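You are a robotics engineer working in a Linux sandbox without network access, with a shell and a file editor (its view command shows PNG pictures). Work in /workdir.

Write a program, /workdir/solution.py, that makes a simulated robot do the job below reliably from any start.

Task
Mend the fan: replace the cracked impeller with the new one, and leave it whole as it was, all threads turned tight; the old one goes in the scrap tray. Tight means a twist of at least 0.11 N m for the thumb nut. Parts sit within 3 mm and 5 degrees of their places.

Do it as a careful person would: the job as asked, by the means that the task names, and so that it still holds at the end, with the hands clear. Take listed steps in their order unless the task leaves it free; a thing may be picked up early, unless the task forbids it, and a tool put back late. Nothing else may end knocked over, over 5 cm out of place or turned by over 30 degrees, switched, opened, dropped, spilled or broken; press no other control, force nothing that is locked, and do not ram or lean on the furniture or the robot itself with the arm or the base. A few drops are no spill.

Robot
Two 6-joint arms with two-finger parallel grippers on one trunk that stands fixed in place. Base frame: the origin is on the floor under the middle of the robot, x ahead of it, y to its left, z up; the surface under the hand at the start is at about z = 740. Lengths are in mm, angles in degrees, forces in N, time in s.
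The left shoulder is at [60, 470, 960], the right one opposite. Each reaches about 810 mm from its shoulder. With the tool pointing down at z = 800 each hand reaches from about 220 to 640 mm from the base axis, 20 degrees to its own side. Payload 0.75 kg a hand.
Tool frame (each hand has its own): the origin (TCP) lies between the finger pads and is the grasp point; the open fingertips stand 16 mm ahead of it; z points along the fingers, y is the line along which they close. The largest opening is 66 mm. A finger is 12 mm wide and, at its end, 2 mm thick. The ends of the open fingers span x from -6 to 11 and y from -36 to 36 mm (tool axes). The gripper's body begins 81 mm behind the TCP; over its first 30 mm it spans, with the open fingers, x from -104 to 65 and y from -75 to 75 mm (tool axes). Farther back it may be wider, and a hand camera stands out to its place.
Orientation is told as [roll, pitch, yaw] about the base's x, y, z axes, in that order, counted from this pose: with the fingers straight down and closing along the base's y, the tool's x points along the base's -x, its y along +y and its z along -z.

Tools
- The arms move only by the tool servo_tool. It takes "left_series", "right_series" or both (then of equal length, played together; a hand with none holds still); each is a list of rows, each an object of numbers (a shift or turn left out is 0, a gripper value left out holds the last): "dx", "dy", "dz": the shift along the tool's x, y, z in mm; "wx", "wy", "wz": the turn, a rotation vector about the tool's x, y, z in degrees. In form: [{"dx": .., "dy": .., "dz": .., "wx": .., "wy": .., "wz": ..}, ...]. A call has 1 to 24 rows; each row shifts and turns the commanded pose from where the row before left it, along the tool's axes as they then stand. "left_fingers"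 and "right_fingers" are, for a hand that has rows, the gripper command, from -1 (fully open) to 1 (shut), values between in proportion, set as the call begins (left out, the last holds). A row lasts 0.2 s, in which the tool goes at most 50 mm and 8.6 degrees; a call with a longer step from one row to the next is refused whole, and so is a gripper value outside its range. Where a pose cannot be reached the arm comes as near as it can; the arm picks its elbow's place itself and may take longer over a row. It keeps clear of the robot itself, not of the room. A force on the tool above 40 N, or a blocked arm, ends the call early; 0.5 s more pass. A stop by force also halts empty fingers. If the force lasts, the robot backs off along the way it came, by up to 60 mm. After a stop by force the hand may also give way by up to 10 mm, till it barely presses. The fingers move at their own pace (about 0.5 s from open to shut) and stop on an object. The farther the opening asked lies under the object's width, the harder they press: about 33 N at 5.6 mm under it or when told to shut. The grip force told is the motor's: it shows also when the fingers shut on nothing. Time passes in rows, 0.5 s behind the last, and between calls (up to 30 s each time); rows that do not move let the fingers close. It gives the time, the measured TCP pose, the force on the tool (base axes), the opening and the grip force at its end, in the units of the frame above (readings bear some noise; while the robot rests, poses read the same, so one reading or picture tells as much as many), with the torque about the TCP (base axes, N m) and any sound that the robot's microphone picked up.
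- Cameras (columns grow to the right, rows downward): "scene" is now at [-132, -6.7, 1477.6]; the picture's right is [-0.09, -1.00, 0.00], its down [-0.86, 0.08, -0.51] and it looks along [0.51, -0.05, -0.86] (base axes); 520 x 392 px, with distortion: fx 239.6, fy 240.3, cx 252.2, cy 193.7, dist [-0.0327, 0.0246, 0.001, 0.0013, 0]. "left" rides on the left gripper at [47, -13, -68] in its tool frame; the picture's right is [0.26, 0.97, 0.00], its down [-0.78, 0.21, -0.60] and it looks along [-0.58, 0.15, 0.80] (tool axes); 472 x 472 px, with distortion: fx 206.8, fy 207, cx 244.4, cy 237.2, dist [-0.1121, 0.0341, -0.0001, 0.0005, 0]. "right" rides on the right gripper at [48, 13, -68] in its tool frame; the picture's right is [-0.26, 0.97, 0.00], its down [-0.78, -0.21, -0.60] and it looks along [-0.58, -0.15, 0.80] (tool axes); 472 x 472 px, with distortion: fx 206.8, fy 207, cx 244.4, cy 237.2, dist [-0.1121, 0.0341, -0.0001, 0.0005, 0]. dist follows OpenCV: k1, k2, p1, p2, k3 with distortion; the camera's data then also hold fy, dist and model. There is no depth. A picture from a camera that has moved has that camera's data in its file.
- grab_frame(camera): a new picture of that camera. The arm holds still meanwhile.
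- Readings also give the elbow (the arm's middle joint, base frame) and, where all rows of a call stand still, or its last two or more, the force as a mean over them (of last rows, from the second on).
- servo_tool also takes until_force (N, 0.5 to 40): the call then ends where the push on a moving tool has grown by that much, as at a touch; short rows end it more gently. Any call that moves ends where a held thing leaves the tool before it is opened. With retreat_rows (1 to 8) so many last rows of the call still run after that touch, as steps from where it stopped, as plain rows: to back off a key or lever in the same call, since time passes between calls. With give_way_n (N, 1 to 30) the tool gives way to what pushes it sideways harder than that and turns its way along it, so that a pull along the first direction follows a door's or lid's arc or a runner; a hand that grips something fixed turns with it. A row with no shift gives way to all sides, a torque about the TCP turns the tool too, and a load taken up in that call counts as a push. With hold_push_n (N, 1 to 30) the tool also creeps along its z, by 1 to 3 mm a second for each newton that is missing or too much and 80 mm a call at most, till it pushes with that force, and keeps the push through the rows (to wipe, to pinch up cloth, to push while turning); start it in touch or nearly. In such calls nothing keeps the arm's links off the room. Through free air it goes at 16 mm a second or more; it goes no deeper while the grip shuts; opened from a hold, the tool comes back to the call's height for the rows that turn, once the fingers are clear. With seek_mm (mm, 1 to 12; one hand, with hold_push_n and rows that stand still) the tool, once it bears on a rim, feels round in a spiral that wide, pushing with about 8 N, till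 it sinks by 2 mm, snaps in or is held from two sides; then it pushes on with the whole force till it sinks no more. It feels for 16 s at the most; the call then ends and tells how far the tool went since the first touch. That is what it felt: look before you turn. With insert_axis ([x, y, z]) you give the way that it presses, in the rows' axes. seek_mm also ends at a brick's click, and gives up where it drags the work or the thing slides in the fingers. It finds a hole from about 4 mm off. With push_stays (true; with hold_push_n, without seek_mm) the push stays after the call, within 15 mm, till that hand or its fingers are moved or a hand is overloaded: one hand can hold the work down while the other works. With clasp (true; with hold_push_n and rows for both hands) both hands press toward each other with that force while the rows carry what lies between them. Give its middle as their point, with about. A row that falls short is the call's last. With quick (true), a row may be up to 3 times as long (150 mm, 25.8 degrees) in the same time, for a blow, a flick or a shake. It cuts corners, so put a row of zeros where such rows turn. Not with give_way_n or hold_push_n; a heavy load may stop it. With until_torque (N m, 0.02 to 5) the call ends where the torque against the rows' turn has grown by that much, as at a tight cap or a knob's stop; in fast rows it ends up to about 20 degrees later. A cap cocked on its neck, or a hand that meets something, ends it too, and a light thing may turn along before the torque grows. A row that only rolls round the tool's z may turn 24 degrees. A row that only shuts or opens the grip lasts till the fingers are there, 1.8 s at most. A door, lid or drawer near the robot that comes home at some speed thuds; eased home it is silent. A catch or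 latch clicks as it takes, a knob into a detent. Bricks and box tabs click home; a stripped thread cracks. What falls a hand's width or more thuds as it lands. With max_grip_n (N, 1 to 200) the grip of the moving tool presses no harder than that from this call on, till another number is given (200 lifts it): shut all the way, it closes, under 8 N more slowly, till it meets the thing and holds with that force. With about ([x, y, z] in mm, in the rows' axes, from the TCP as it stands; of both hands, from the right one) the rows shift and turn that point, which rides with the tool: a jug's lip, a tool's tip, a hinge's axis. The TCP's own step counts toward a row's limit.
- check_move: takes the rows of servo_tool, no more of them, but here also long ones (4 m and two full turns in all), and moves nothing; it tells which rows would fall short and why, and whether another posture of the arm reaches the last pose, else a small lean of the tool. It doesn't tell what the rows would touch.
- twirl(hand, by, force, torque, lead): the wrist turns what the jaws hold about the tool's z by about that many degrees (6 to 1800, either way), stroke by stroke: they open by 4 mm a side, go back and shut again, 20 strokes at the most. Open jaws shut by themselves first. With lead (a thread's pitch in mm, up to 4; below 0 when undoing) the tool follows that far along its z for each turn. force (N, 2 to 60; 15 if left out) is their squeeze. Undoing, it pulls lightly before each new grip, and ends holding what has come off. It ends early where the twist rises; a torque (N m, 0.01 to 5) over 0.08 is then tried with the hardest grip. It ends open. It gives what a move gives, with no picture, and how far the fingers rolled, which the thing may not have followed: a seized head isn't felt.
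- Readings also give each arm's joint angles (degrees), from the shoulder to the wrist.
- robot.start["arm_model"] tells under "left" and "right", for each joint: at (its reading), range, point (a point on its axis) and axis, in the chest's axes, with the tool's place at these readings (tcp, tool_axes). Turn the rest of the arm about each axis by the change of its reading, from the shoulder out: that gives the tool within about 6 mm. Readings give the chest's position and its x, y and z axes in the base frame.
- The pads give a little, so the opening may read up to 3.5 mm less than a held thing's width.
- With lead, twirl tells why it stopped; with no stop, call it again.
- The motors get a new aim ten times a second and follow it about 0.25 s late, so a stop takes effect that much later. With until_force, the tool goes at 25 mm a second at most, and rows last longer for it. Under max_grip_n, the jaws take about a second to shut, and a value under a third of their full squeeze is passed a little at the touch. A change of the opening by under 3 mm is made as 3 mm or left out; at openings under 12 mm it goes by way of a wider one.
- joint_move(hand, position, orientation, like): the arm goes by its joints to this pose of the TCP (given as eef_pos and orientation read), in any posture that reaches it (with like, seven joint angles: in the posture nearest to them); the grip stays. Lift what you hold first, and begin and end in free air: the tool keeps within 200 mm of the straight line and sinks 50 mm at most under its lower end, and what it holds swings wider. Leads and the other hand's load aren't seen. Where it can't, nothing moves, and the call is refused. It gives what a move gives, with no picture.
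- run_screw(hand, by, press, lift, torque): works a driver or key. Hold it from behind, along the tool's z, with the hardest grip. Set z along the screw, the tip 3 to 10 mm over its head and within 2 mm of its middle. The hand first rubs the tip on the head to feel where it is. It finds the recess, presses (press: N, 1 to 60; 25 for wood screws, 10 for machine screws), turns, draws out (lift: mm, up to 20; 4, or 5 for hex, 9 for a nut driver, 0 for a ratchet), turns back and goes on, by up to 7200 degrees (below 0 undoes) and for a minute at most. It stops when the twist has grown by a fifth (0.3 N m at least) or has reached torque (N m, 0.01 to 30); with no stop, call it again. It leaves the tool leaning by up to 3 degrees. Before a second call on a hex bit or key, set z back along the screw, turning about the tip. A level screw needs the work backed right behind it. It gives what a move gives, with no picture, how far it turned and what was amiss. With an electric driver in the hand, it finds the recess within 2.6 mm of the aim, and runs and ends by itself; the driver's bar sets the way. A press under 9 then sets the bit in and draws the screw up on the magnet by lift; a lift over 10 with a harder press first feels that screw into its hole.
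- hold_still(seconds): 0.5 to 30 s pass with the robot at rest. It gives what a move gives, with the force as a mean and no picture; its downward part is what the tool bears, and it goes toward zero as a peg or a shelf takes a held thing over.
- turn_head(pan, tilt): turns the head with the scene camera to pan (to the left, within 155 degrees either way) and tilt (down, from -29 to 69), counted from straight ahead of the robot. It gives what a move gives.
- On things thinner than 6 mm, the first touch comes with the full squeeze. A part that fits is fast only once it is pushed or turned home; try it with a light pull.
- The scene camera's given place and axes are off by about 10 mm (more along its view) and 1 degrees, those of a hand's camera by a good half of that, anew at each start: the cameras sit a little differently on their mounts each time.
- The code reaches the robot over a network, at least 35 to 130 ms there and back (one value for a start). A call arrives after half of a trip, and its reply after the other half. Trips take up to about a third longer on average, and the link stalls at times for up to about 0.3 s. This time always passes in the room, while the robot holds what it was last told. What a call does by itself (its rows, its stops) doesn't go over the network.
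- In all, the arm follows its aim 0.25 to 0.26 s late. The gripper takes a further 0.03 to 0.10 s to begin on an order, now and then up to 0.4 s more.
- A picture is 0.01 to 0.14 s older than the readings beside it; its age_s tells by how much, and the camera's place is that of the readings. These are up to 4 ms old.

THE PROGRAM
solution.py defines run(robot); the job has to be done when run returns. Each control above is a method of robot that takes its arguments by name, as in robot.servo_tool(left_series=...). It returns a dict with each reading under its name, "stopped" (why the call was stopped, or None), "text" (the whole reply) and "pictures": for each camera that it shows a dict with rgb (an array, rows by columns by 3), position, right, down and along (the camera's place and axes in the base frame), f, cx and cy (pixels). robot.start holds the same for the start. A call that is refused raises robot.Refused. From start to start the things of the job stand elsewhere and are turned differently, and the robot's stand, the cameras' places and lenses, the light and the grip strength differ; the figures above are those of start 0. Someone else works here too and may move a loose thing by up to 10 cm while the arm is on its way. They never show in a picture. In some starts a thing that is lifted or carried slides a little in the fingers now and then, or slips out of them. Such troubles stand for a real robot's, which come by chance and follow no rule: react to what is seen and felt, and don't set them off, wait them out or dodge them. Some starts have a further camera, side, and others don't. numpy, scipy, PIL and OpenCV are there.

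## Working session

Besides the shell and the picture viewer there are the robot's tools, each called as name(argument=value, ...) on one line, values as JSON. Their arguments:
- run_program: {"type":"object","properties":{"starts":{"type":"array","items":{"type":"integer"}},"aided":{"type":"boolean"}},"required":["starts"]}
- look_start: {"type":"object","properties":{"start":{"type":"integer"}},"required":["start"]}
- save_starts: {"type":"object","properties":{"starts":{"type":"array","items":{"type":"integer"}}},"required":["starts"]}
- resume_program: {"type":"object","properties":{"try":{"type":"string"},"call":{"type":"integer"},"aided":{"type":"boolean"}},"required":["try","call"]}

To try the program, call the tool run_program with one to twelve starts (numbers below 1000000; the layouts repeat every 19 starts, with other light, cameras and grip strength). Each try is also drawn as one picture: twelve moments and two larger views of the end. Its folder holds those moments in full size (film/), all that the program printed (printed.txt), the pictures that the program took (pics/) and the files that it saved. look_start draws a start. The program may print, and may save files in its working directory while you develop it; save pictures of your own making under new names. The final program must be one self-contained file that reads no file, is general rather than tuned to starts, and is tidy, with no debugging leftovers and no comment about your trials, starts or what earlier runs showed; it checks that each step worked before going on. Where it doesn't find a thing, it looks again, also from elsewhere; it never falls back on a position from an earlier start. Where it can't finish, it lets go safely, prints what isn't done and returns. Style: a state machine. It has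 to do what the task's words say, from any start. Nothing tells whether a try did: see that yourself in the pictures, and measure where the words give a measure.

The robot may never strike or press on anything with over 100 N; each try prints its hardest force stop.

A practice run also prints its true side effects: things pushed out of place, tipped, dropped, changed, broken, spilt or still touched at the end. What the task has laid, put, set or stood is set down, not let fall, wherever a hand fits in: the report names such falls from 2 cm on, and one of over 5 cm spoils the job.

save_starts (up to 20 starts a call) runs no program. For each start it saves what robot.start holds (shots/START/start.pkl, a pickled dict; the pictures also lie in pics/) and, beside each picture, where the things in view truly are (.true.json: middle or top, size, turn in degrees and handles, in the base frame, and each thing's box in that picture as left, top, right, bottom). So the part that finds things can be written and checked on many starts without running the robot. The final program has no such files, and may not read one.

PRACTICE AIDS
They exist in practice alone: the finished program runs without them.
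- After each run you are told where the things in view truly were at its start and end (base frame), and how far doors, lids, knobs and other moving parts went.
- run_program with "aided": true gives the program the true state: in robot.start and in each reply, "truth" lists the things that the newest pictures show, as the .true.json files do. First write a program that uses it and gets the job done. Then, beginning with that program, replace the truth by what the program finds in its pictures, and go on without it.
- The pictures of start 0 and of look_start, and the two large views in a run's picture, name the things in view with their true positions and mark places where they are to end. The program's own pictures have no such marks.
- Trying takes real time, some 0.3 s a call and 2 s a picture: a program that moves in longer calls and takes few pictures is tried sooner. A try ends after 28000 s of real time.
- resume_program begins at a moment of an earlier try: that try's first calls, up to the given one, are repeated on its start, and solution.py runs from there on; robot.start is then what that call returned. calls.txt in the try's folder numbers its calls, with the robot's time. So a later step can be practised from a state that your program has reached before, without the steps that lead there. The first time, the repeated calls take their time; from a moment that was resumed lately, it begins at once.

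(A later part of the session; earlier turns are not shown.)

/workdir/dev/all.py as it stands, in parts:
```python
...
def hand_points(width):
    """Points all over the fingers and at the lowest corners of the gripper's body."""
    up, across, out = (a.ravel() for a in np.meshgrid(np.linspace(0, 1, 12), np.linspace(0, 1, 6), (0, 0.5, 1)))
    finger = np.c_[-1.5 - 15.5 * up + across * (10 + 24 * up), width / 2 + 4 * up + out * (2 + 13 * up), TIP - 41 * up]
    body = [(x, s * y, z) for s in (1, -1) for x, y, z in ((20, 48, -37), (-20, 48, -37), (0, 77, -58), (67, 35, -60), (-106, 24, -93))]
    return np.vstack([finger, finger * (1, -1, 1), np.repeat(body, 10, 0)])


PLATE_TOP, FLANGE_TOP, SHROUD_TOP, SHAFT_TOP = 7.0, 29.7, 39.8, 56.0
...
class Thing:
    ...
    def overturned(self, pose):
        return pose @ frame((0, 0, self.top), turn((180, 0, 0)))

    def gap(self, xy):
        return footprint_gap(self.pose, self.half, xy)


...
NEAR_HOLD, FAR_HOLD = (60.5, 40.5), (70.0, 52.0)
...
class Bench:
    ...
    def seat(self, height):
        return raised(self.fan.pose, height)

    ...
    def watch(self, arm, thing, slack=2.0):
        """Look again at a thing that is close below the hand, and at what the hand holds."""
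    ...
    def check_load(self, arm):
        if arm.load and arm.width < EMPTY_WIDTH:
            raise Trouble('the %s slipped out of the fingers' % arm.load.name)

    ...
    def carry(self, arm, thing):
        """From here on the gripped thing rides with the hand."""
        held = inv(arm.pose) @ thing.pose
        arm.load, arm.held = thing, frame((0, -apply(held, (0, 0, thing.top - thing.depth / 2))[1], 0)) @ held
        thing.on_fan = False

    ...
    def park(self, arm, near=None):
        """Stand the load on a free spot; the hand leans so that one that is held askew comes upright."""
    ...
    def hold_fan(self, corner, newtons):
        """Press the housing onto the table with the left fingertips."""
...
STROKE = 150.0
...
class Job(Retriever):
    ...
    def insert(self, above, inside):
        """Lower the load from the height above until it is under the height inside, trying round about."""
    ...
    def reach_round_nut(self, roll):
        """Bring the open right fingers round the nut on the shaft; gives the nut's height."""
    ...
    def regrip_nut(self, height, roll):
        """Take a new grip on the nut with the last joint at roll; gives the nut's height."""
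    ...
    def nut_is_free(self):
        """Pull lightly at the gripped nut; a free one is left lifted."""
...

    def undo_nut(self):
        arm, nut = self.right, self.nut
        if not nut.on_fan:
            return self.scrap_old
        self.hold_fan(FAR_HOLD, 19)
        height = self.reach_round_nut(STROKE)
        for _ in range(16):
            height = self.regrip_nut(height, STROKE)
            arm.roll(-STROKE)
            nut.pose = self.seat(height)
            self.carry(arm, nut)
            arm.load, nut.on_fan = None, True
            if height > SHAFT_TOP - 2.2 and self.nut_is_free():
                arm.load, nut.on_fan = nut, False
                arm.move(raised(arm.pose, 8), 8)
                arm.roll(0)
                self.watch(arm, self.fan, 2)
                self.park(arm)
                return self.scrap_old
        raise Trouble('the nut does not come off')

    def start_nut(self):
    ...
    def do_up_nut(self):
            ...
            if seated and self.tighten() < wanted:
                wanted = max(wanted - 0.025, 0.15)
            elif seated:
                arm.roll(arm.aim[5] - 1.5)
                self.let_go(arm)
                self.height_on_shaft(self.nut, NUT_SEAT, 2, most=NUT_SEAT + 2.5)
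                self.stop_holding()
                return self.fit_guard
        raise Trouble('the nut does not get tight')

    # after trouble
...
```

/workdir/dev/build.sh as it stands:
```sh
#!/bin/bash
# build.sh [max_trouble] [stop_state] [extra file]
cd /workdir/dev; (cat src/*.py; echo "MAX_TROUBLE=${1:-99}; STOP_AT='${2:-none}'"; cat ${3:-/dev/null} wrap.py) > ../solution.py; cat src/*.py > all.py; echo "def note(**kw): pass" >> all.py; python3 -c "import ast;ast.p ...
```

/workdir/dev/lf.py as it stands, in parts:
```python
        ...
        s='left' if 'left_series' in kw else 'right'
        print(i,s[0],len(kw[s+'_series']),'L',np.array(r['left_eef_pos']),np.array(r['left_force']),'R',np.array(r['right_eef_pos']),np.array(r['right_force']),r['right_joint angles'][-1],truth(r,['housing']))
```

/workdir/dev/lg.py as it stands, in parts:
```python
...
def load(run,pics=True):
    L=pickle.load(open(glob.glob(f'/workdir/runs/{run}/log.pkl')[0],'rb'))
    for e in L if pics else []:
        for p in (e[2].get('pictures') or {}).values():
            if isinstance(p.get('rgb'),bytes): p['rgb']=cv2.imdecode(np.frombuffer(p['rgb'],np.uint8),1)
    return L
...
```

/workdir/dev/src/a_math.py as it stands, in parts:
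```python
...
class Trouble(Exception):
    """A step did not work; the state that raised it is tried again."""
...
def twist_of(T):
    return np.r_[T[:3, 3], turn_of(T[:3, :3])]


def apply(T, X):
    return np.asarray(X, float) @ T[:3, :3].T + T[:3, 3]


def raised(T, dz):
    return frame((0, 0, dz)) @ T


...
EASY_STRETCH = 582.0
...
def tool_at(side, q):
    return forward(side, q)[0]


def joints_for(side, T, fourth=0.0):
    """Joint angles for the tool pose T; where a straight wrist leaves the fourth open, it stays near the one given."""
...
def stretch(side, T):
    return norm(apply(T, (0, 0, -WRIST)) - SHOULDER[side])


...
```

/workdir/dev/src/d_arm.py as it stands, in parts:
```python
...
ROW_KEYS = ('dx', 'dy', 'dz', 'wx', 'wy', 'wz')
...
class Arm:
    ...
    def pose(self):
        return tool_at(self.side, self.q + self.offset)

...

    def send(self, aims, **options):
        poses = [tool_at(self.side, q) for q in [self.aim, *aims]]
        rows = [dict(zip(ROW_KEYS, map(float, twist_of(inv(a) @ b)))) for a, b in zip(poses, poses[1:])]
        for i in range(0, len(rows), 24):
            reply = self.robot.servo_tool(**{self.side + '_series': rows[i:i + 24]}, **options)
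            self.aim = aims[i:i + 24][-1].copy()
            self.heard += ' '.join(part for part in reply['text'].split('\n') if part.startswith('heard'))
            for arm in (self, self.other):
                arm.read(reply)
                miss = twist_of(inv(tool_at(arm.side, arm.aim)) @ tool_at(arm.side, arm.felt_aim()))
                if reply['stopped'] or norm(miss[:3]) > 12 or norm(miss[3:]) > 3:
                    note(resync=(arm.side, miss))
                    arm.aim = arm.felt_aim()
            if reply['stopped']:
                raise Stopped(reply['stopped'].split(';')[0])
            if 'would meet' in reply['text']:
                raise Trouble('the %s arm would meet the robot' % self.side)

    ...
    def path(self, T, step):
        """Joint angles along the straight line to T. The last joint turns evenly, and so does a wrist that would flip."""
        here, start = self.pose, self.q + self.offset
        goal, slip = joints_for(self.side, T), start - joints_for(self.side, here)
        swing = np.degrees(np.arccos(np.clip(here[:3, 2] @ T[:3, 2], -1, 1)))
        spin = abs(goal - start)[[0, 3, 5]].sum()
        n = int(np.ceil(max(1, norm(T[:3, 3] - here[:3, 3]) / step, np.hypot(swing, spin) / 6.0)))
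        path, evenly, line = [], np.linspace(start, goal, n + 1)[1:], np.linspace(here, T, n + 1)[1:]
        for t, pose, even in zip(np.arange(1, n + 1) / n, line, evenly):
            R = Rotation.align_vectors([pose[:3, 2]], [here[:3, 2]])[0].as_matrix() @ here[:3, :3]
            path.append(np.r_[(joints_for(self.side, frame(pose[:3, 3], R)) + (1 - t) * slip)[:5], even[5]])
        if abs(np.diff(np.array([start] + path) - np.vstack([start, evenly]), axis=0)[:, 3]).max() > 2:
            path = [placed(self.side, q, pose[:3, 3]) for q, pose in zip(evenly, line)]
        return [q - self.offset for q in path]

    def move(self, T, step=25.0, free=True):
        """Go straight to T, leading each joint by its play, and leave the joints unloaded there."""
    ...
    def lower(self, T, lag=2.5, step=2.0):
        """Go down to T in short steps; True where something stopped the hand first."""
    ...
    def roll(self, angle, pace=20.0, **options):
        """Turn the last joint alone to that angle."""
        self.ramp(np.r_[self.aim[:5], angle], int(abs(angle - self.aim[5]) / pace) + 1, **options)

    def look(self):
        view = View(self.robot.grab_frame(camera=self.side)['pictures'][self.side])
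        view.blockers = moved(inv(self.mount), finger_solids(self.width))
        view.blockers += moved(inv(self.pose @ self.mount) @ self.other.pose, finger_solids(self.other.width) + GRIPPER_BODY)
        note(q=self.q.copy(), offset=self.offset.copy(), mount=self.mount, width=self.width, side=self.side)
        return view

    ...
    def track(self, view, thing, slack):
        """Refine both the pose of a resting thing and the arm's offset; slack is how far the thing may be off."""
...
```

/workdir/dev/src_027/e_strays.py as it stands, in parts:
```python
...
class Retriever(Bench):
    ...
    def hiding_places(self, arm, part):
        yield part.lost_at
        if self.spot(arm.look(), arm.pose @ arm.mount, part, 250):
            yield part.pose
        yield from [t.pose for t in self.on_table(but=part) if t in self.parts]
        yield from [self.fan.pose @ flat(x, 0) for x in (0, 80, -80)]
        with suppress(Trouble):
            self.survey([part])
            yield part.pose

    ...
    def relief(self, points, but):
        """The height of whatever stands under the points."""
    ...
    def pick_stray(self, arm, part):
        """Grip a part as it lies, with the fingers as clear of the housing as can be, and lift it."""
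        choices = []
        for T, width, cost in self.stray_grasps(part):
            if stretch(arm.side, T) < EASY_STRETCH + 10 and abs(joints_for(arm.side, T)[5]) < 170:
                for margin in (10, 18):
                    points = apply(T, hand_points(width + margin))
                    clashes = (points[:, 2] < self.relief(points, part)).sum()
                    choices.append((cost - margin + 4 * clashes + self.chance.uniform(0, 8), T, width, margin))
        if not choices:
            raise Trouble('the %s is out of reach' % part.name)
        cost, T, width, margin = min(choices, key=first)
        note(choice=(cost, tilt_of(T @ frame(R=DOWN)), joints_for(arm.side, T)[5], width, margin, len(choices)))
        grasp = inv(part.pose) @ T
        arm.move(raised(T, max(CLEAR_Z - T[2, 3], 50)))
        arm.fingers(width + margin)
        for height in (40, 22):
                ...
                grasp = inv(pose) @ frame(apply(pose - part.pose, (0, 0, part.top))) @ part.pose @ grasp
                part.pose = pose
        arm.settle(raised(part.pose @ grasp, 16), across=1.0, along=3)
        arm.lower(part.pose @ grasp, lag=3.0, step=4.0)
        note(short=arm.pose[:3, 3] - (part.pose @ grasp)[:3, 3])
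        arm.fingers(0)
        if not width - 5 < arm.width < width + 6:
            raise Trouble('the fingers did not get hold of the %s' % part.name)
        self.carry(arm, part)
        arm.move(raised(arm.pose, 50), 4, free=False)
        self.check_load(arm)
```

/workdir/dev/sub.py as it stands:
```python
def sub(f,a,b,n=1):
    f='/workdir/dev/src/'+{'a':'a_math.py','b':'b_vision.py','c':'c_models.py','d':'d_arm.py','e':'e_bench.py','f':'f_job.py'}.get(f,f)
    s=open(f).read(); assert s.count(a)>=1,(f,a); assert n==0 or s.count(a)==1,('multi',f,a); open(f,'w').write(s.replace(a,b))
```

```bash
cd /workdir/dev; cat > /tmp/e.py <<'E'
import sys; sys.path.insert(0,'/workdir/dev')
from sub import sub
sub('d',"if abs(np.diff(np.array([start] + path) - np.vstack([start, evenly]), axis=0)[:, 3]).max() > 2:","if abs(np.diff([start, *path], axis=0)[:, 3]).max() > 8:")
sub('d','''    def send(self, aims, **options):
        poses = [tool_at(self.side, q) for q in [self.aim, *aims]]
        rows = [dict(zip(ROW_KEYS, map(float, twist_of(inv(a) @ b)))) for a, b in zip(poses, poses[1:])]
        for i in range(0, len(rows), 24):
            reply = self.robot.servo_tool(**{self.side + '_series': rows[i:i + 24]}, **options)
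            self.aim = aims[i:i + 24][-1].copy()
''','''    def rows(self, aims):
        """Pairs of a row and the aim that it ends at; a step too long for one row is cut up."""
        def step(a, b):
            return twist_of(inv(tool_at(self.side, a)) @ tool_at(self.side, b))
        for a, b in zip([self.aim, *aims], aims):
            most = 23.5 if np.allclose(a[:5], b[:5]) else 8.2
            cuts = np.linspace(a, b, int(norm(step(a, b)[3:]) / most) + 2)
            yield from [(dict(zip(ROW_KEYS, map(float, step(c, d)))), d) for c, d in zip(cuts, cuts[1:])]

    def send(self, aims, **options):
        rows, aims = zip(*self.rows(aims))
        for i in range(0, len(rows), 24):
            try:
                reply = self.robot.servo_tool(**{self.side + '_series': list(rows[i:i + 24])}, **options)
            except self.robot.Refused as refusal:
                raise Trouble(refusal) from refusal
            self.aim = aims[i:i + 24][-1].copy()
''')
sub('e_strays.py','''            if stretch(arm.side, T) < EASY_STRETCH + 10 and abs(joints_for(arm.side, T)[5]) < 170:
                for margin in (10, 18):
                    points = apply(T, hand_points(width + margin))
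                    clashes = (points[:, 2] < self.relief(points, part)).sum()
''','''            spin, bend, roll = abs(joints_for(arm.side, T)[3:])
            if stretch(arm.side, T) < EASY_STRETCH + 10 and spin < 60 and bend > 12 and roll < 170:
                for margin in (10, 18):
                    points = apply(T, np.vstack([hand_points(width + share * margin) for share in (0, 0.5, 1)]))
                    clashes = (points[:, 2] < self.relief(points, part)).sum() / 2
''')
sub('e_strays.py','''        self.carry(arm, part)
        arm.move(raised(arm.pose, 50), 4, free=False)
        self.check_load(arm)
''','''        gripped = arm.pose
        arm.move(raised(gripped, 30), 4, free=False)
        if self.fan.gap(part.pose[:2, 3]) < 0 and not arm.track(arm.look(), self.fan, 6):
            arm.lower(gripped, lag=3.0, step=4.0)
            raise Trouble('the housing comes up with the %s' % part.name)
        part.pose = arm.pose @ inv(gripped) @ part.pose
        self.carry(arm, part)
        arm.move(raised(gripped, 50), 4, free=False)
        self.check_load(arm)
''')
sub('f','''    def undo_nut(self):
        arm, nut = self.right, self.nut
        if not nut.on_fan:
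            return self.scrap_old
        self.hold_fan(FAR_HOLD, 19)
        height = self.reach_round_nut(STROKE)
        for _ in range(16):
            height = self.regrip_nut(height, STROKE)
            arm.roll(-STROKE)
            nut.pose = self.seat(height)
            self.carry(arm, nut)
            arm.load, nut.on_fan = None, True
            if height > SHAFT_TOP - 2.2 and self.nut_is_free():
                arm.load, nut.on_fan = nut, False
                arm.move(raised(arm.pose, 8), 8)
                arm.roll(0)
                self.watch(arm, self.fan, 2)
                self.park(arm)
                return self.scrap_old
        raise Trouble('the nut does not come off')
''','''    def take_nut_off(self, height):
        """Turn the nut back, stroke by stroke, till it is free, and stand it on the table."""
        arm, nut = self.right, self.nut
        for stroke in range(16):
            height = self.regrip_nut(height, STROKE)
            arm.roll(-STROKE)
            nut.pose = self.seat(height)
            self.carry(arm, nut)
            arm.load, nut.on_fan = None, True
            if (height > SHAFT_TOP - 2.2 or stroke > 9) and self.nut_is_free():
                arm.load, nut.on_fan = nut, False
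                arm.move(raised(arm.pose, 8 + max(SHAFT_TOP - 2.2 - height, 0)), 8)
                arm.roll(0)
                self.watch(arm, self.fan, 2)
                self.park(arm)
                return
        raise Trouble('the nut does not come off')

    def undo_nut(self):
        if self.nut.on_fan:
            self.hold_fan(FAR_HOLD, 19)
            self.take_nut_off(self.reach_round_nut(STROKE))
        return self.scrap_old
''')
sub('f','''        raise Trouble('the nut does not get tight')
''','''        self.take_nut_off(height)
        self.nut.lost_at = self.nut.overturned(self.nut.pose)
        raise Trouble('the nut does not get tight, so it may be upside down')
''')
E
python3 /tmp/e.py; ./build.sh; python3 tp2.py; python3 tp.py 024
```

```text
0 1347 [ 25.    13.73   0.     1.59   0.46  19.04 112.24] [24.87  9.15  0.    0.22  0.06 11.38 94.94] 25
1 150 [24.85  7.88  1.    0.    0.08 12.41 53.99] [24.65  6.79  1.    0.    0.06 10.95 28.5 ] 0
_start39 296 [25.   6.5] []
_start66 326 [24.9  8.3] []
_start73 338 [24.9  6.8] []
_start76 288 [25.   7.1] []
_start78 228 [24.9  7. ] []
_start79 463 [24.9  8.5] []
```

```bash
cd /workdir/dev; cat > /tmp/e.py <<'E'
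import sys; sys.path.insert(0,'/workdir/dev')
from sub import sub
sub('d',"[:, 3]).max() > 8:","[:, 3]).max() > 6:")
sub('d','''            try:
                reply = self.robot.servo_tool(**{self.side + '_series': list(rows[i:i + 24])}, **options)
            except self.robot.Refused as refusal:
                raise Trouble(refusal) from refusal
''','''            reply = self.robot.servo_tool(**{self.side + '_series': list(rows[i:i + 24])}, **options)
''')
sub('f','''                with suppress(Trouble):
                    self.park(arm)''','''                with suppress(Trouble, self.robot.Refused):
                    self.park(arm)''')
sub('e_strays.py',"if self.fan.gap(part.pose[:2, 3]) < 0 and not arm.track","if part is self.nut and self.fan.gap(part.pose[:2, 3]) < 0 and not arm.track")
E
python3 /tmp/e.py; ./build.sh; python3 tp2.py; python3 tp.py 024; (echo "CASES=[('thumb nut','undo_nut'),('thumb nut','do_up_nut')]; DROPS=2"; cat xslip.py) > /tmp/x.py; ./build.sh 14 none /tmp/x.py; rm -rf src_028; cp -r src src_028
```

```text
0 1329 [ 25.    13.73   0.     1.59   0.46  19.04 112.24] [24.87  8.61  0.    0.21  0.06 11.13 95.07] 17
1 168 [24.85  7.88  1.    0.    0.08 12.41 53.99] [24.61  6.85  1.    0.    0.07 10.7  40.51] 0
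_start39 296 [25.   6.5] []
_start66 326 [24.9  8.3] []
_start73 338 [24.9  6.8] []
_start76 288 [25.   7.1] []
_start78 228 [24.9  7. ] []
_start79 463 [24.9  8.5] []
```

run_program(starts=[76,77,78,79,80,81,82,83,84,85,86,87], aided=true)

```text
start 76: the program ran to its end; ended at 2129 s after 1007 calls; force stops 0; side effects: none; picture: runs/028_start76/film.png
truly, at the start (base frame, mm): fan housing middle [441.0, -162.0, 768.0], turned -146.0 degrees; new impeller middle [499.0, -401.0, 756.0], turned -47.0 degrees; thumb nut middle [441.0, -162.0, 797.0], turned -146.0 degrees; fan guard middle [441.0, -162.0, 801.0], turned -146.0 degrees; cracked impeller middle [440.0, -163.0, 774.0], turned -146.0 degrees; fan scrap top [470.0, 188.0, 744.0], turned -116.0 degrees; scrap tray middle [470.0, 188.0, 752.0], turned -116.0 degrees
truly, at the end (base frame, mm): fan housing middle [436.0, -163.0, 768.0], turned -149.0 degrees; new impeller middle [437.0, -162.0, 774.0], turned 36.0 degrees; thumb nut middle [436.0, -163.0, 797.0], turned -24.0 degrees; fan guard middle [436.0, -163.0, 801.0], turned -149.0 degrees; cracked impeller middle [467.0, 178.0, 760.0], turned 172.0 degrees; fan scrap top [470.0, 188.0, 744.0], turned -116.0 degrees; scrap tray middle [470.0, 188.0, 752.0], turned -116.0 degrees
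plan {'do_up_nut': 1, 'undo_nut': 88}
DROP ('thumb nut', 'undo_nut') 98 69 call 202
undo_nut: injected
   at call 202
DROP ('thumb nut', 'do_up_nut') 1 70 call 403
do_up_nut: injected
   at call 403
do_up_nut: the nut slides over the thread, so it is upside down
   at call 683
real 2895 calls 1007 cpu 379

start 77: the program ran to its end; ended at 2188 s after 998 calls; force stops 1, the hardest at 40 N; side effects: none; picture: runs/028_start77/film.png
truly, at the start (base frame, mm): fan housing middle [473.0, -42.0, 768.0], turned -67.0 degrees; new impeller middle [517.0, -302.0, 756.0], turned 33.0 degrees; thumb nut middle [473.0, -42.0, 797.0], turned -67.0 degrees; fan guard middle [473.0, -42.0, 801.0], turned -67.0 degrees; cracked impeller middle [474.0, -44.0, 774.0], turned -67.0 degrees; fan scrap top [384.0, 333.0, 744.0], turned -124.0 degrees; scrap tray middle [384.0, 333.0, 752.0], turned -124.0 degrees
truly, at the end (base frame, mm): fan housing middle [465.0, -29.0, 768.0], turned -68.0 degrees; new impeller middle [465.0, -28.0, 774.0], turned 77.0 degrees; thumb nut middle [465.0, -29.0, 797.0], turned -109.0 degrees; fan guard middle [465.0, -29.0, 801.0], turned -68.0 degrees; cracked impeller middle [388.0, 320.0, 760.0], turned -46.0 degrees; fan scrap top [384.0, 333.0, 744.0], turned -124.0 degrees; scrap tray middle [384.0, 333.0, 752.0], turned -124.0 degrees
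plan {'undo_nut': 2, 'do_up_nut': 52}
DROP ('thumb nut', 'undo_nut') 2 75 call 197
undo_nut: injected
   at call 197
do_up_nut: the thumb nut is not where it was
   at call 386
DROP ('thumb nut', 'do_up_nut') 45 69 call 430
do_up_nut: injected
   at call 430
do_up_nut: the nut slides over the thread, so it is upside down
   at call 673
real 2919 calls 998 cpu 382

start 78: the program ran to its end; ended at 2990 s after 1154 calls; force stops 1, the hardest at 40 N; side effects: none; picture: runs/028_start78/film.png
truly, at the start (base frame, mm): fan housing middle [406.0, -72.0, 768.0], turned -103.0 degrees; new impeller middle [605.0, -328.0, 756.0], turned -45.0 degrees; thumb nut middle [406.0, -72.0, 797.0], turned -103.0 degrees; fan guard middle [406.0, -72.0, 801.0], turned -103.0 degrees; cracked impeller middle [406.0, -74.0, 774.0], turned -103.0 degrees; fan scrap top [441.0, 309.0, 744.0], turned -59.0 degrees; scrap tray middle [441.0, 309.0, 752.0], turned -59.0 degrees
truly, at the end (base frame, mm): fan housing middle [400.0, -63.0, 768.0], turned -100.0 degrees; new impeller middle [402.0, -64.0, 774.0], turned -16.0 degrees; fan guard middle [400.0, -63.0, 801.0], turned -100.0 degrees; cracked impeller middle [445.0, 305.0, 760.0], turned -60.0 degrees; fan scrap top [441.0, 309.0, 744.0], turned -59.0 degrees; scrap tray middle [441.0, 309.0, 752.0], turned -59.0 degrees
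plan {'do_up_nut': 3, 'undo_nut': 15}
DROP ('thumb nut', 'undo_nut') 26 78 call 160
undo_nut: injected
   at call 160
undo_nut: the fingers did not get hold of the thumb nut
   at call 241
undo_nut: the thumb nut is not to be seen
   at call 353
DROP ('thumb nut', 'do_up_nut') 1 69 call 591
do_up_nut: injected
   at call 591
do_up_nut: stopped in row 5 (right hand): the held thing left the tool
   at call 671
do_up_nut: the nut slides over the thread, so it is upside down
   at call 836
real 4269 calls 1154 cpu 959

start 79: the program ran to its end; ended at 1443 s after 713 calls; force stops 0; side effects: none; picture: runs/028_start79/film.png
truly, at the start (base frame, mm): fan housing middle [446.0, 49.0, 768.0], turned -111.0 degrees; new impeller middle [456.0, -224.0, 756.0], turned -4.0 degrees; fan guard middle [446.0, 49.0, 801.0], turned -111.0 degrees; cracked impeller middle [446.0, 48.0, 774.0], turned -111.0 degrees; fan scrap top [530.0, 404.0, 744.0], turned -57.0 degrees
truly, at the end (base frame, mm): fan housing middle [450.0, 50.0, 768.0], turned -112.0 degrees; new impeller middle [451.0, 50.0, 774.0], turned 1.0 degrees; fan guard middle [450.0, 50.0, 801.0], turned -112.0 degrees; cracked impeller middle [535.0, 397.0, 760.0], turned -49.0 degrees; fan scrap top [530.0, 404.0, 744.0], turned -57.0 degrees; scrap tray middle [530.0, 404.0, 752.0], turned -57.0 degrees
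plan {'undo_nut': 1, 'do_up_nut': 13}
DROP ('thumb nut', 'undo_nut') 1 74 call 231
undo_nut: injected
   at call 231
undo_nut: stopped in row 7 (right hand): the held thing left the tool
   at call 277
DROP ('thumb nut', 'do_up_nut') 1 70 call 485
do_up_nut: injected
   at call 485
real 1678 calls 713 cpu 107

start 80: the program ran to its end; ended at 2367 s after 1078 calls; force stops 0; side effects: none; picture: runs/028_start80/film.png
truly, at the start (base frame, mm): fan housing middle [495.0, -95.0, 768.0], turned -83.0 degrees; new impeller middle [547.0, -339.0, 756.0], turned -74.0 degrees; fan guard middle [495.0, -95.0, 801.0], turned -83.0 degrees; cracked impeller middle [495.0, -96.0, 774.0], turned -83.0 degrees; fan scrap top [447.0, 286.0, 744.0], turned -86.0 degrees; scrap tray middle [447.0, 286.0, 752.0], turned -86.0 degrees
truly, at the end (base frame, mm): fan housing middle [487.0, -83.0, 768.0], turned -83.0 degrees; new impeller middle [488.0, -84.0, 774.0], turned -39.0 degrees; fan guard middle [487.0, -83.0, 801.0], turned -83.0 degrees; cracked impeller middle [452.0, 275.0, 760.0], turned -50.0 degrees; fan scrap top [447.0, 286.0, 744.0], turned -86.0 degrees; scrap tray middle [447.0, 286.0, 752.0], turned -86.0 degrees
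plan {'undo_nut': 114, 'do_up_nut': 4}
DROP ('thumb nut', 'undo_nut') 125 80 call 198
undo_nut: injected
   at call 198
do_up_nut: the thumb nut is not where it was
   at call 378
DROP ('thumb nut', 'do_up_nut') 0 70 call 425
do_up_nut: injected
   at call 425
do_up_nut: the nut slides over the thread, so it is upside down
   at call 695
real 3141 calls 1078 cpu 417

start 81: the program ran to its end; ended at 1481 s after 725 calls; force stops 1, the hardest at 40 N; side effects: none; picture: runs/028_start81/film.png
truly, at the start (base frame, mm): fan housing middle [443.0, 14.0, 768.0], turned -87.0 degrees; new impeller middle [565.0, -234.0, 756.0], turned 121.0 degrees; thumb nut middle [443.0, 14.0, 797.0], turned -87.0 degrees; fan guard middle [443.0, 14.0, 801.0], turned -87.0 degrees; cracked impeller middle [444.0, 13.0, 774.0], turned -87.0 degrees; fan scrap top [575.0, 282.0, 744.0], turned -123.0 degrees; scrap tray middle [575.0, 282.0, 752.0], turned -123.0 degrees
truly, at the end (base frame, mm): fan housing middle [447.0, 22.0, 768.0], turned -86.0 degrees; new impeller middle [445.0, 23.0, 774.0], turned 146.0 degrees; fan guard middle [447.0, 22.0, 801.0], turned -86.0 degrees; cracked impeller middle [583.0, 280.0, 760.0], turned -48.0 degrees; fan scrap top [575.0, 282.0, 744.0], turned -123.0 degrees; scrap tray middle [575.0, 282.0, 752.0], turned -123.0 degrees
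plan {'do_up_nut': 92, 'undo_nut': 104}
DROP ('thumb nut', 'undo_nut') 118 81 call 208
undo_nut: injected
   at call 208
DROP ('thumb nut', 'do_up_nut') 73 67 call 405
do_up_nut: injected
   at call 405
real 2102 calls 725 cpu 185

start 82: the program ran to its end; ended at 1418 s after 694 calls; force stops 1, the hardest at 40 N; side effects: none; picture: runs/028_start82/film.png
truly, at the start (base frame, mm): fan housing middle [468.0, 29.0, 768.0], turned -112.0 degrees; new impeller middle [575.0, -251.0, 756.0], turned -108.0 degrees; thumb nut middle [468.0, 29.0, 797.0], turned -112.0 degrees; fan guard middle [468.0, 29.0, 801.0], turned -112.0 degrees; cracked impeller middle [468.0, 28.0, 774.0], turned -112.0 degrees; fan scrap top [604.0, 289.0, 744.0], turned -104.0 degrees; scrap tray middle [604.0, 289.0, 752.0], turned -104.0 degrees
truly, at the end (base frame, mm): fan housing middle [470.0, 31.0, 768.0], turned -113.0 degrees; new impeller middle [470.0, 30.0, 774.0], turned -99.0 degrees; thumb nut middle [470.0, 31.0, 797.0], turned 98.0 degrees; fan guard middle [470.0, 31.0, 801.0], turned -113.0 degrees; cracked impeller middle [606.0, 287.0, 760.0], turned -57.0 degrees; fan scrap top [604.0, 289.0, 744.0], turned -104.0 degrees; scrap tray middle [604.0, 289.0, 752.0], turned -104.0 degrees
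plan {'undo_nut': 1, 'do_up_nut': 106}
DROP ('thumb nut', 'undo_nut') 2 74 call 191
undo_nut: injected
   at call 191
DROP ('thumb nut', 'do_up_nut') 94 69 call 407
do_up_nut: injected
   at call 407
real 1764 calls 694 cpu 141

start 83: the program ran to its end; ended at 2126 s after 938 calls; force stops 0; side effects: none; picture: runs/028_start83/film.png
truly, at the start (base frame, mm): fan housing middle [387.0, -54.0, 768.0], turned -92.0 degrees; new impeller middle [433.0, -250.0, 756.0], turned 77.0 degrees; thumb nut middle [387.0, -54.0, 797.0], turned -92.0 degrees; fan guard middle [387.0, -54.0, 801.0], turned -92.0 degrees; cracked impeller middle [387.0, -55.0, 774.0], turned -92.0 degrees; fan scrap top [334.0, 189.0, 744.0], turned -53.0 degrees; scrap tray middle [334.0, 189.0, 752.0], turned -53.0 degrees
truly, at the end (base frame, mm): fan housing middle [382.0, -55.0, 768.0], turned -94.0 degrees; new impeller middle [382.0, -53.0, 774.0], turned 94.0 degrees; thumb nut middle [382.0, -55.0, 797.0], turned -14.0 degrees; fan guard middle [382.0, -55.0, 801.0], turned -94.0 degrees; cracked impeller middle [329.0, 179.0, 760.0], turned -81.0 degrees; fan scrap top [334.0, 189.0, 744.0], turned -53.0 degrees; scrap tray middle [334.0, 189.0, 752.0], turned -53.0 degrees
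plan {'undo_nut': 54, 'do_up_nut': 3}
DROP ('thumb nut', 'undo_nut') 69 78 call 167
undo_nut: injected
   at call 167
DROP ('thumb nut', 'do_up_nut') 1 70 call 351
do_up_nut: injected
   at call 351
do_up_nut: the nut slides over the thread, so it is upside down
   at call 652
real 2945 calls 938 cpu 476

start 84: the program ran to its end; ended at 2335 s after 1092 calls; force stops 0; side effects: none; picture: runs/028_start84/film.png
truly, at the start (base frame, mm): fan housing middle [438.0, -104.0, 768.0], turned -89.0 degrees; new impeller middle [582.0, -300.0, 756.0], turned -105.0 degrees; thumb nut middle [438.0, -104.0, 797.0], turned -89.0 degrees; fan guard middle [438.0, -104.0, 801.0], turned -89.0 degrees; cracked impeller middle [438.0, -106.0, 774.0], turned -89.0 degrees; fan scrap top [429.0, 329.0, 744.0], turned -110.0 degrees; scrap tray middle [429.0, 329.0, 752.0], turned -110.0 degrees
truly, at the end (base frame, mm): fan housing middle [437.0, -103.0, 768.0], turned -89.0 degrees; new impeller middle [435.0, -103.0, 774.0], turned -153.0 degrees; fan guard middle [437.0, -103.0, 801.0], turned -89.0 degrees; cracked impeller middle [428.0, 317.0, 760.0], turned -56.0 degrees; fan scrap top [429.0, 329.0, 744.0], turned -110.0 degrees; scrap tray middle [429.0, 329.0, 752.0], turned -110.0 degrees
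plan {'do_up_nut': 59, 'undo_nut': 56}
DROP ('thumb nut', 'undo_nut') 71 82 call 188
undo_nut: injected
   at call 188
DROP ('thumb nut', 'do_up_nut') 49 68 call 381
do_up_nut: injected
   at call 381
fit_new: stopped in row 9 (right hand): the held thing left the tool
   at call 544
do_up_nut: the thumb nut is not where it was
   at call 671
do_up_nut: the nut slides over the thread, so it is upside down
   at call 761
real 3104 calls 1092 cpu 403

start 85: the program ran to its end; ended at 1781 s after 871 calls; force stops 1, the hardest at 40 N; side effects: none; picture: runs/028_start85/film.png
truly, at the start (base frame, mm): fan housing middle [455.0, 49.0, 768.0], turned -98.0 degrees; new impeller middle [500.0, -195.0, 756.0], turned -177.0 degrees; thumb nut middle [455.0, 49.0, 797.0], turned -98.0 degrees; fan guard middle [455.0, 49.0, 801.0], turned -98.0 degrees; cracked impeller middle [455.0, 47.0, 774.0], turned -98.0 degrees; fan scrap top [640.0, 318.0, 744.0], turned -67.0 degrees; scrap tray middle [640.0, 318.0, 752.0], turned -67.0 degrees
truly, at the end (base frame, mm): fan housing middle [456.0, 48.0, 768.0], turned -96.0 degrees; new impeller middle [454.0, 47.0, 774.0], turned -154.0 degrees; fan guard middle [456.0, 48.0, 801.0], turned -96.0 degrees; cracked impeller middle [645.0, 314.0, 760.0], turned -52.0 degrees; fan scrap top [640.0, 318.0, 744.0], turned -67.0 degrees; scrap tray middle [640.0, 318.0, 752.0], turned -67.0 degrees
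plan {'do_up_nut': 123, 'undo_nut': 4}
bring_fan_in: the new impeller is not where it was
   at call 16
DROP ('thumb nut', 'undo_nut') 1 75 call 259
undo_nut: injected
   at call 259
undo_nut: stopped in row 8 (right hand): the held thing left the tool
   at call 307
DROP ('thumb nut', 'do_up_nut') 116 71 call 507
do_up_nut: injected
   at call 507
do_up_nut: stopped in row 5 (left hand): the force on the tool passed its limit at 40 N (the readings are from after the stop)
   at call 602
real 2198 calls 871 cpu 152

start 86: the program ran to its end; ended at 1577 s after 745 calls; force stops 0; side effects: none; picture: runs/028_start86/film.png
truly, at the start (base frame, mm): fan housing middle [500.0, -101.0, 768.0], turned -141.0 degrees; new impeller middle [677.0, -335.0, 756.0], turned 38.0 degrees; fan guard middle [500.0, -101.0, 801.0], turned -141.0 degrees; cracked impeller middle [499.0, -102.0, 774.0], turned -141.0 degrees; fan scrap top [550.0, 296.0, 744.0], turned -79.0 degrees; scrap tray middle [550.0, 296.0, 752.0], turned -79.0 degrees
truly, at the end (base frame, mm): fan housing middle [495.0, -95.0, 768.0], turned -143.0 degrees; new impeller middle [496.0, -94.0, 774.0], turned 31.0 degrees; fan guard middle [495.0, -95.0, 801.0], turned -142.0 degrees; cracked impeller middle [557.0, 294.0, 760.0], turned -62.0 degrees; fan scrap top [550.0, 296.0, 744.0], turned -79.0 degrees; scrap tray middle [550.0, 296.0, 752.0], turned -79.0 degrees
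plan {'do_up_nut': 114, 'undo_nut': 38}
DROP ('thumb nut', 'undo_nut') 50 86 call 202
undo_nut: injected
   at call 202
DROP ('thumb nut', 'do_up_nut') 94 80 call 449
do_up_nut: injected
   at call 449
fit_guard: the guard is not where it was
   at call 659
real 2124 calls 745 cpu 251

start 87: the program ran to its end; ended at 1864 s after 824 calls; force stops 0; side effects: none; picture: runs/028_start87/film.png
truly, at the start (base frame, mm): fan housing middle [400.0, -93.0, 768.0], turned -115.0 degrees; new impeller middle [437.0, -385.0, 756.0], turned 4.0 degrees; thumb nut middle [400.0, -93.0, 797.0], turned -115.0 degrees; fan guard middle [400.0, -93.0, 801.0], turned -115.0 degrees; cracked impeller middle [400.0, -94.0, 774.0], turned -115.0 degrees; fan scrap top [563.0, 350.0, 744.0], turned -92.0 degrees
truly, at the end (base frame, mm): fan housing middle [402.0, -99.0, 768.0], turned -120.0 degrees; new impeller middle [403.0, -98.0, 774.0], turned 22.0 degrees; thumb nut middle [402.0, -99.0, 797.0], turned 74.0 degrees; fan guard middle [402.0, -99.0, 801.0], turned -120.0 degrees; cracked impeller middle [570.0, 347.0, 760.0], turned -58.0 degrees; fan scrap top [563.0, 350.0, 744.0], turned -92.0 degrees; scrap tray middle [563.0, 350.0, 752.0], turned -92.0 degrees
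plan {'undo_nut': 18, 'do_up_nut': 69}
DROP ('thumb nut', 'undo_nut') 25 76 call 198
undo_nut: injected
   at call 198
undo_nut: the thumb nut is not to be seen
   at call 313
DROP ('thumb nut', 'do_up_nut') 67 71 call 551
do_up_nut: injected
   at call 551
real 2854 calls 824 cpu 448
```

```bash
cd /workdir/dev; diff -r src src_028 && echo same; python3 sm.py 028 | sed 's/ r[0-9.-]* / /g; s/ r[0-9.-]* / /g; s/|look_arou@0//; s/ins[0-9.]* //g' | cut -c1-900 | sed 's/LOW.*//' | grep -o "^028_start[0-9]*\|STOP[0-9]*[lr]\|pull[0-9]*\|\[[0-9]*:[a-z ]*\]\|tw[0-9.]*" | tr '\n' ' ' | sed 's/028_/\n/g'
```

```text
same

start76 pull pull12 [79:pop] pull2 tw0.11 tw0.13 tw0.14 tw0.17 tw0.22 [962:snap] 
start77 pull pull19 [87:pop] STOP87l tw0.14 tw0.18 tw0.23 [955:snap] 
start78 pull pull17 [51:pop] STOP51l tw0.18 tw0.29 [1111:snap] 
start79 pull pull18 [116:pop] pull4 tw0.15 tw0.21 [659:snap] 
start80 pull pull20 [89:pop] pull3 tw0.13 tw0.19 tw0.21 [992:snap] 
start81 pull pull18 [91:pop] STOP91l tw0.09 tw0.15 tw0.14 tw0.21 [682:snap] 
start82 pull pull16 [76:pop] STOP76l tw0.12 tw0.18 tw0.19 tw0.24 [638:snap] 
start83 pull pull20 [50:pop] pull3 tw0.11 tw0.19 tw0.21 [930:snap] 
start84 pull pull5 [80:pop] pull4 tw0.14 tw0.18 tw0.27 [1047:snap] 
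start85 pull pull15 [147:pop] pull4 STOP602l tw0.16 tw0.20 tw0.09 tw0.14 tw0.20 tw0.24 [823:snap] 
start86 pull pull13 [90:pop] pull2 tw0.18 tw0.22 [704:snap] 
start87 pull [76:pop] pull3 tw0.17 tw0.21 [784:snap] 
```

```bash
cd /workdir/dev; cat > fl.py <<'E'
from lg import *
L=load(sys.argv[1],False)
for i in range(int(sys.argv[2]),int(sys.argv[3])+1):
    name,kw,r,nt=L[i]
    if name=='servo_tool': print(i,'l' if 'left_series' in kw else 'r',np.array(r['left_force']),np.array(r['left_eef_pos']),np.array(r['right_force']),np.array(r['right_eef_pos']),(r['stopped'] or '')[:40],'pop' in r['text'])
E
python3 fl.py 028_start77 74 90; echo; python3 fl.py 028_start82 66 78; echo; python3 fl.py 028_start80 80 91; echo;  python3 fl.py 028_start85 594 603
```

```text
74 r [ 0.7 -1.  29.3] [374.3  -3.9 760. ] [-1.2 -2.2 -1. ] [422.  -62.5 831.4]  False
76 r [ 0.1 -0.5 29.8] [374.3  -3.9 760. ] [ 1.   1.  -0.2] [422.9 -63.1 828.8]  False
77 r [ 0.2 -0.9 29.8] [374.3  -3.9 760. ] [-0.2  1.2 -0.6] [422.  -64.4 828.1]  False
78 r [ 1.2  0.  29.1] [374.3  -3.9 760. ] [1.5 0.9 0.6] [423.3 -61.5 831.4]  False
79 r [-0.5  0.7 29.3] [374.3  -3.9 760. ] [-2.3 -1.6 -1.2] [422.7 -62.6 830.1]  False
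80 r [ 0.4 -1.  30. ] [374.3  -3.8 760. ] [3.4 3.5 2.2] [422.9 -62.6 830.2]  False
81 r [ 1.1 -0.6 28.6] [374.3  -3.9 760. ] [3.6 5.9 1.2] [422.8 -62.7 830.2]  False
82 r [-0.1  1.1 30.8] [374.2  -3.9 760. ] [  0.    1.3 -10.2] [422.7 -62.7 830.4]  False
83 r [-1.5  0.8 32.3] [374.2  -3.9 760. ] [ -4.1  -3.2 -16.7] [422.6 -62.7 830.6]  False
84 r [ 0.6  0.4 30.8] [374.4  -3.8 760.1] [  0.7   3.2 -14.7] [422.9 -62.3 830.6]  False
85 r [-0.1  1.4 31.8] [374.4  -3.8 760.2] [ -2.1   3.8 -18.7] [422.9 -62.1 831.2]  False
86 r [ 0.   0.  31.4] [374.7  -3.7 760.2] [ -2.6   5.9 -19.1] [423.1 -61.5 831.8]  False
87 r [-0.1 -0.5  1.9] [374.1  -4.  760.1] [-0.7  0.1  0.6] [425.9 -60.9 840.9] stopped in row 3 (left hand): the force  True
88 r [-1.1  0.5  0.1] [373.4  -4.6 760.8] [ 1.6  0.7 -1.5] [419.5 -63.7 860.5]  False
90 r [-1.3  0.1 -0.2] [373.4  -4.6 760.8] [ 4.1  4.1 -1.4] [420.7 -63.6 873.6]  False

66 r [ 0.4  1.2 29. ] [369.7  14.8 759.7] [ 0.5 -0.8  0.2] [408.4 -61.9 833.5]  False
68 r [ 0.5 -0.6 28.2] [369.7  14.8 759.7] [-4.4 -3.9 -0.8] [407.9 -62.1 832.2]  False
69 r [ 1.1  0.2 27.9] [369.7  14.8 759.7] [-2.4 -1.1 -0.3] [408.1 -61.9 832.3]  False
70 r [ 1.1  0.2 28.7] [369.7  14.8 759.7] [ 0.1  0.6 -2.1] [408.1 -61.9 832.3]  False
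71 r [ 0.5  1.2 29.8] [369.6  14.8 759.7] [-1.9 -1.4 -6.5] [408.1 -61.9 832.3]  False
72 r [ 1.3  0.9 28.4] [369.6  14.8 759.7] [ 0.7  1.7 -8.5] [408.1 -61.9 832.3]  False
73 r [-1.2  0.7 29.3] [369.6  14.8 759.8] [ -3.1  -2.5 -13.8] [408.1 -61.9 832.3]  False
74 r [ 0.5  1.5 29.9] [369.7  14.8 759.8] [ -3.2   0.2 -15.1] [408.2 -61.7 832.5]  False
75 r [ 0.4  1.  31.1] [369.8  14.8 759.9] [ -0.5   4.1 -16.2] [408.3 -61.4 833. ]  False
76 r [-0.4 -0.9  0.4] [368.4  12.9 761. ] [-1.   1.   0.8] [411.7 -59.6 842.1] stopped in row 2 (left hand): the force  True
77 r [0.2 0.5 0.3] [368.7  13.3 760.8] [1.5 0.8 0.1] [402.5 -60.7 864.3]  False

80 r [-0.5  0.2 28.9] [364.6   2.2 756.9] [2.8 4.6 1.5] [416.8 -66.7 829.5]  False
81 r [ 0.  -0.8 29.1] [364.6   2.2 756.9] [1.7 1.7 0.7] [416.7 -66.8 829.3]  False
82 r [-0.9  1.7 29.7] [364.5   2.2 756.9] [ 1.7  0.2 -4.4] [416.7 -66.7 829.3]  False
83 r [-1.4  0.8 30.6] [364.5   2.2 756.9] [ 4.1  4.2 -8.7] [416.6 -66.8 829.3]  False
84 r [-2.   1.6 29.9] [364.5   2.2 756.9] [  1.5   1.6 -11.8] [416.6 -66.7 829.3]  False
85 r [-0.5  0.7 29.7] [364.5   2.2 756.9] [  5.6   6.7 -11.9] [416.5 -66.7 829.3]  False
86 r [-0.7  1.3 30.1] [364.5   2.2 756.9] [  3.3   5.1 -17.4] [416.5 -66.7 829.4]  False
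87 r [-0.1  1.4 30.5] [364.5   2.2 757. ] [  0.8   5.3 -18.2] [416.5 -66.5 829.5]  False
88 r [-0.1  0.9 31.6] [364.6   2.2 757. ] [ -1.4   5.5 -19.9] [416.7 -66.3 829.8]  False
89 r [ 0.2 -0.3 27.6] [364.7   2.3 756.9] [ 3.1  2.8 -3.2] [438.6 -73.  858.1]  True
90 r [-0.4 -0.2 29.6] [364.7   2.3 756.9] [-4.2 -3.4 -1. ] [421.2 -67.2 880.3]  False

594 r [ 0.8  0.  18.7] [343.8  35.3 763.2] [ 1.6  0.2 -0.7] [ 417.  -235.5  761.5]  False
595 r [ 0.   0.8 18.2] [343.8  35.3 763.2] [-0.2  0.5  0.4] [ 417.2 -235.1  761.6]  False
596 r [-0.4  0.6 17.5] [343.8  35.3 763.2] [-0.4 -0.1 -0.4] [ 416.8 -235.1  777.3]  False
597 r [-0.7 -0.3 18.6] [343.8  35.3 763.2] [ 2.8  1.  -0.8] [ 417.3 -234.4  835.6]  False
598 r [-0.1  0.  17.1] [343.8  35.3 763.2] [-3.1 -4.8  0.1] [395.  -39.1 835.4]  False
599 r [-0.4  1.2 18.1] [343.8  35.3 763.2] [-1.5 -0.9  0.5] [396.8 -39.6 833. ]  False
601 r [-0.1  0.6 17.4] [343.8  35.3 763.2] [ 1.6  1.1 -0.4] [397.3 -39.5 833.3]  False
602 r [ 0.   0.7 -0.1] [343.2  33.7 764.6] [-4.  -4.3 -2.1] [400.  -39.8 823.5] stopped in row 5 (left hand): the force  False
603 r [-0.7  0.8  1. ] [343.8  34.1 764.5] [ 4.1  4.  -0.2] [396.4 -43.9 825.2]  False
```

```bash
cd /workdir/dev; python3 lg.py 028_start85 596 612 a nut housing | cut -c1-300; python3 - <<'E'
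from lg import *
L=load('028_start85',False)
for i in (598,599,601,602):
    r=L[i][2]; print(i,r['right_joint angles'],r['left_joint angles'],r['text'][:200].replace('\n',' | ') if i==602 else '')
print(L[602][1])
E
```

```text
596 r9 F[-0.4 -0.1 -0.4] w22.0 goal=(410.6 -240.6 775.6 y-146.8) pose=(410.3 -240.6 775.2 y-147.0)   using:401,-41,768,y-93,t0 b nut:418,-235,763,y-168,t0
597 r10 F[ 2.8  1.  -0.8] w22.0 goal=(410.3 -240.6 833.6 y-147.0) pose=(411.3 -240.0 833.0 y-146.7)   using:401,-41,768,y-93,t0 b nut:419,-234,820,y-169,t1
598 r13 F[-3.1 -4.8  0.1] w22.0 goal=(393.3 -44.1 833.6 y-128.2) pose=(392.1 -45.3 832.6 y-128.3)   using:401,-41,768,y-93,t0 b nut:397,-40,819,y-151,t2
599 r6 F[-1.5 -0.9  0.5] w22.0 goal=(393.3 -44.1 831.6 y-128.2) pose=(393.9 -45.8 830.2 y-128.1)   using:401,-41,768,y-93,t0 b nut:398,-40,817,y-151,t2
600 R gauge=(0.79 [ 0.3  0.2 -0.6 -0.2 -0.2  0. ]) share=1.00 obj=(396.6 -43.5 740.0 y87.3) using:401,-41,768,y-93,t0 b nut:398,-40,817,y-151,t2
601 r8 [397.3 -39.5 833.3] F[ 1.6  1.1 -0.4] w22.0    using:401,-41,768,y-93,t0 b nut:397,-41,814,y-1,t4
602 r7 [400.  -39.8 823.5] F[-4.  -4.3 -2.1] w22.2 resync=(right [ 5.4  0.7 -5.9  0.2  1.3 -0.3]) resync=(left [ 27.1  13.  -13.4  -1.6   3.6   0.2]) trouble=stopped in row 5 (left hand): the force on the tool passed its limit at 40 N (the readings are from after the stop) state=do_up_nut  stopped i
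603 r7 F[ 4.1  4.  -0.2] w22.2 resync=(right [-9.9  1.2 12.9 -0.7 -2.6  0. ]) goal=(396.7 -43.9 834.2 y22.2) pose=(393.2 -48.0 823.9 y22.1)   using:395,-47,768,y-96,t0 b nut:396,-47,804,y2,t0
604 r13 F[ 1.6  0.4 -1.6] w22.2 goal=(400.4 -239.8 834.2 y4.6) pose=(400.9 -237.5 836.1 y4.4)   using:394,-48,768,y-96,t0 b nut:406,-234,817,y-15,t3
605 r11 F[-0.6  1.   1.4] w22.2 goal=(400.4 -239.8 774.2 y4.6) pose=(401.8 -239.3 775.5 y4.9)   using:394,-48,768,y-96,t0 b nut:407,-236,756,y-15,t2
606 r6 F[-0.6  0.5 -1. ] w22.2 goal=(400.4 -239.8 770.2 y4.6) pose=(400.4 -239.4 771.0 y4.6)   using:394,-48,768,y-96,t0 b nut:406,-237,751,y-15,t1
607 r6 F[-1.9 -1.4  0.3] w22.2 goal=(400.4 -239.8 769.0 y4.6) pose=(400.0 -240.0 769.2 y4.4)   using:394,-48,768,y-96,t0 b nut:405,-237,749,y-15,t1
608 r6 F[-0.3  1.1 -0.3] w22.2 goal=(400.4 -239.8 767.0 y4.6) pose=(400.4 -239.2 767.3 y4.3)   using:394,-48,768,y-96,t0 b nut:406,-236,747,y-15,t1
609 r6 F[-1.3 -0.9  0.8] w22.2 goal=(400.4 -239.8 765.0 y4.6) pose=(400.3 -238.8 767.1 y4.6)   using:394,-48,768,y-96,t0 b nut:406,-236,747,y-15,t1
610 r6 F[-2.2 -1.7  4.7] w22.2 goal=(400.4 -239.8 763.0 y4.6) pose=(401.2 -238.3 767.1 y4.5)   using:394,-48,768,y-96,t0 b nut:406,-235,747,y-16,t1
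611 r6 F[ 0.  -0.3  4.3] w22.0 goal=(400.4 -239.8 763.0 y4.6) pose=(401.5 -238.1 766.9 y4.5)   using:394,-48,768,y-96,t0 b nut:407,-235,747,y-16,t1
612 r6 F[-0.6 -0.3  4.9] w22.0 goal=(400.4 -239.8 763.0 y4.6) pose=(401.5 -238.1 766.9 y4.8) landed=6.70   using:394,-48,768,y-96,t0 b nut:407,-235,747,y-15,t1
598 [51.9, 45.8, 0.0, 61.9, 0.7, 71.4, 1.1] [56.9, 36.2, 0.0, 107.0, -2.2, 2.0, -156.8] 
599 [51.7, 46.1, 0.0, 61.8, 0.8, 71.1, 0.7] [56.9, 36.2, 0.0, 107.0, -2.2, 2.0, -156.8] 
601 [51.7, 46.1, 0.0, 61.8, 0.7, 70.9, -149.6] [56.9, 36.2, 0.0, 107.0, -2.2, 2.0, -156.8] 
602 [51.5, 47.4, 0.0, 61.2, 0.6, 70.5, -149.9] [57.1, 36.0, 0.0, 106.9, -2.0, 2.1, -157.1] time: 1264.3 | left_eef_pos: [343.2, 33.7, 764.6] | left_orientation: [13.9, 32.3, 147.9] | left_force: [0.0, 0.7, -0.1] | left_torque: [-0.09, -0.07, -0.03] | left_width: 0.0 | left_grip_force: 0.1 | left_joint an
{'right_series': [{'dx': 1.3271106070186534, 'dy': 0.8694919309616012, 'dz': 4.869864469676372, 'wx': -0.21421220957501602, 'wy': -0.09738324610861537, 'wz': 0.19747107487325183}, {'dx': 1.294279722588442, 'dy': 0.8747789097555483, 'dz': 4.888025309718728, 'wx': -0.21398312918147433, 'wy': -0.09737720950321098, 'wz': 0.19636835401446523}, {'dx': 1.329289612668049, 'dy': 0.4257841021890272, 'dz': 4.879485824474159, 'wx': -0.13360853705075604, 'wy': -0.0401536199130013, 'wz': 0.00239763716120648}, {'dx': 0.0, 'dy': 0.0, 'dz': 0.0, 'wx': 6.004806332195957e-17, 'wy': 2.025065287191451e-18, 'wz': 1.9049644012727763e-15}, {'dx': 0.0, 'dy': 0.0, 'dz': 0.0, 'wx': 6.004806332195957e-17, 'wy': 2.025065287191451e-18, 'wz': 1.9049644012727763e-15}, {'dx': 0.0, 'dy': 0.0, 'dz': 0.0, 'wx': 6.004806332195957e-17, 'wy': 2.025065287191451e-18, 'wz': 1.9049644012727763e-15}, {'dx': -1.3534330016993863, 'dy': -1.0121893112284681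, 'dz': -4.476108712794257, 'wx': 0.22435567931599845, 'wy': 0.11500978285280196, 'wz': 0.010069641860232367}]}
```

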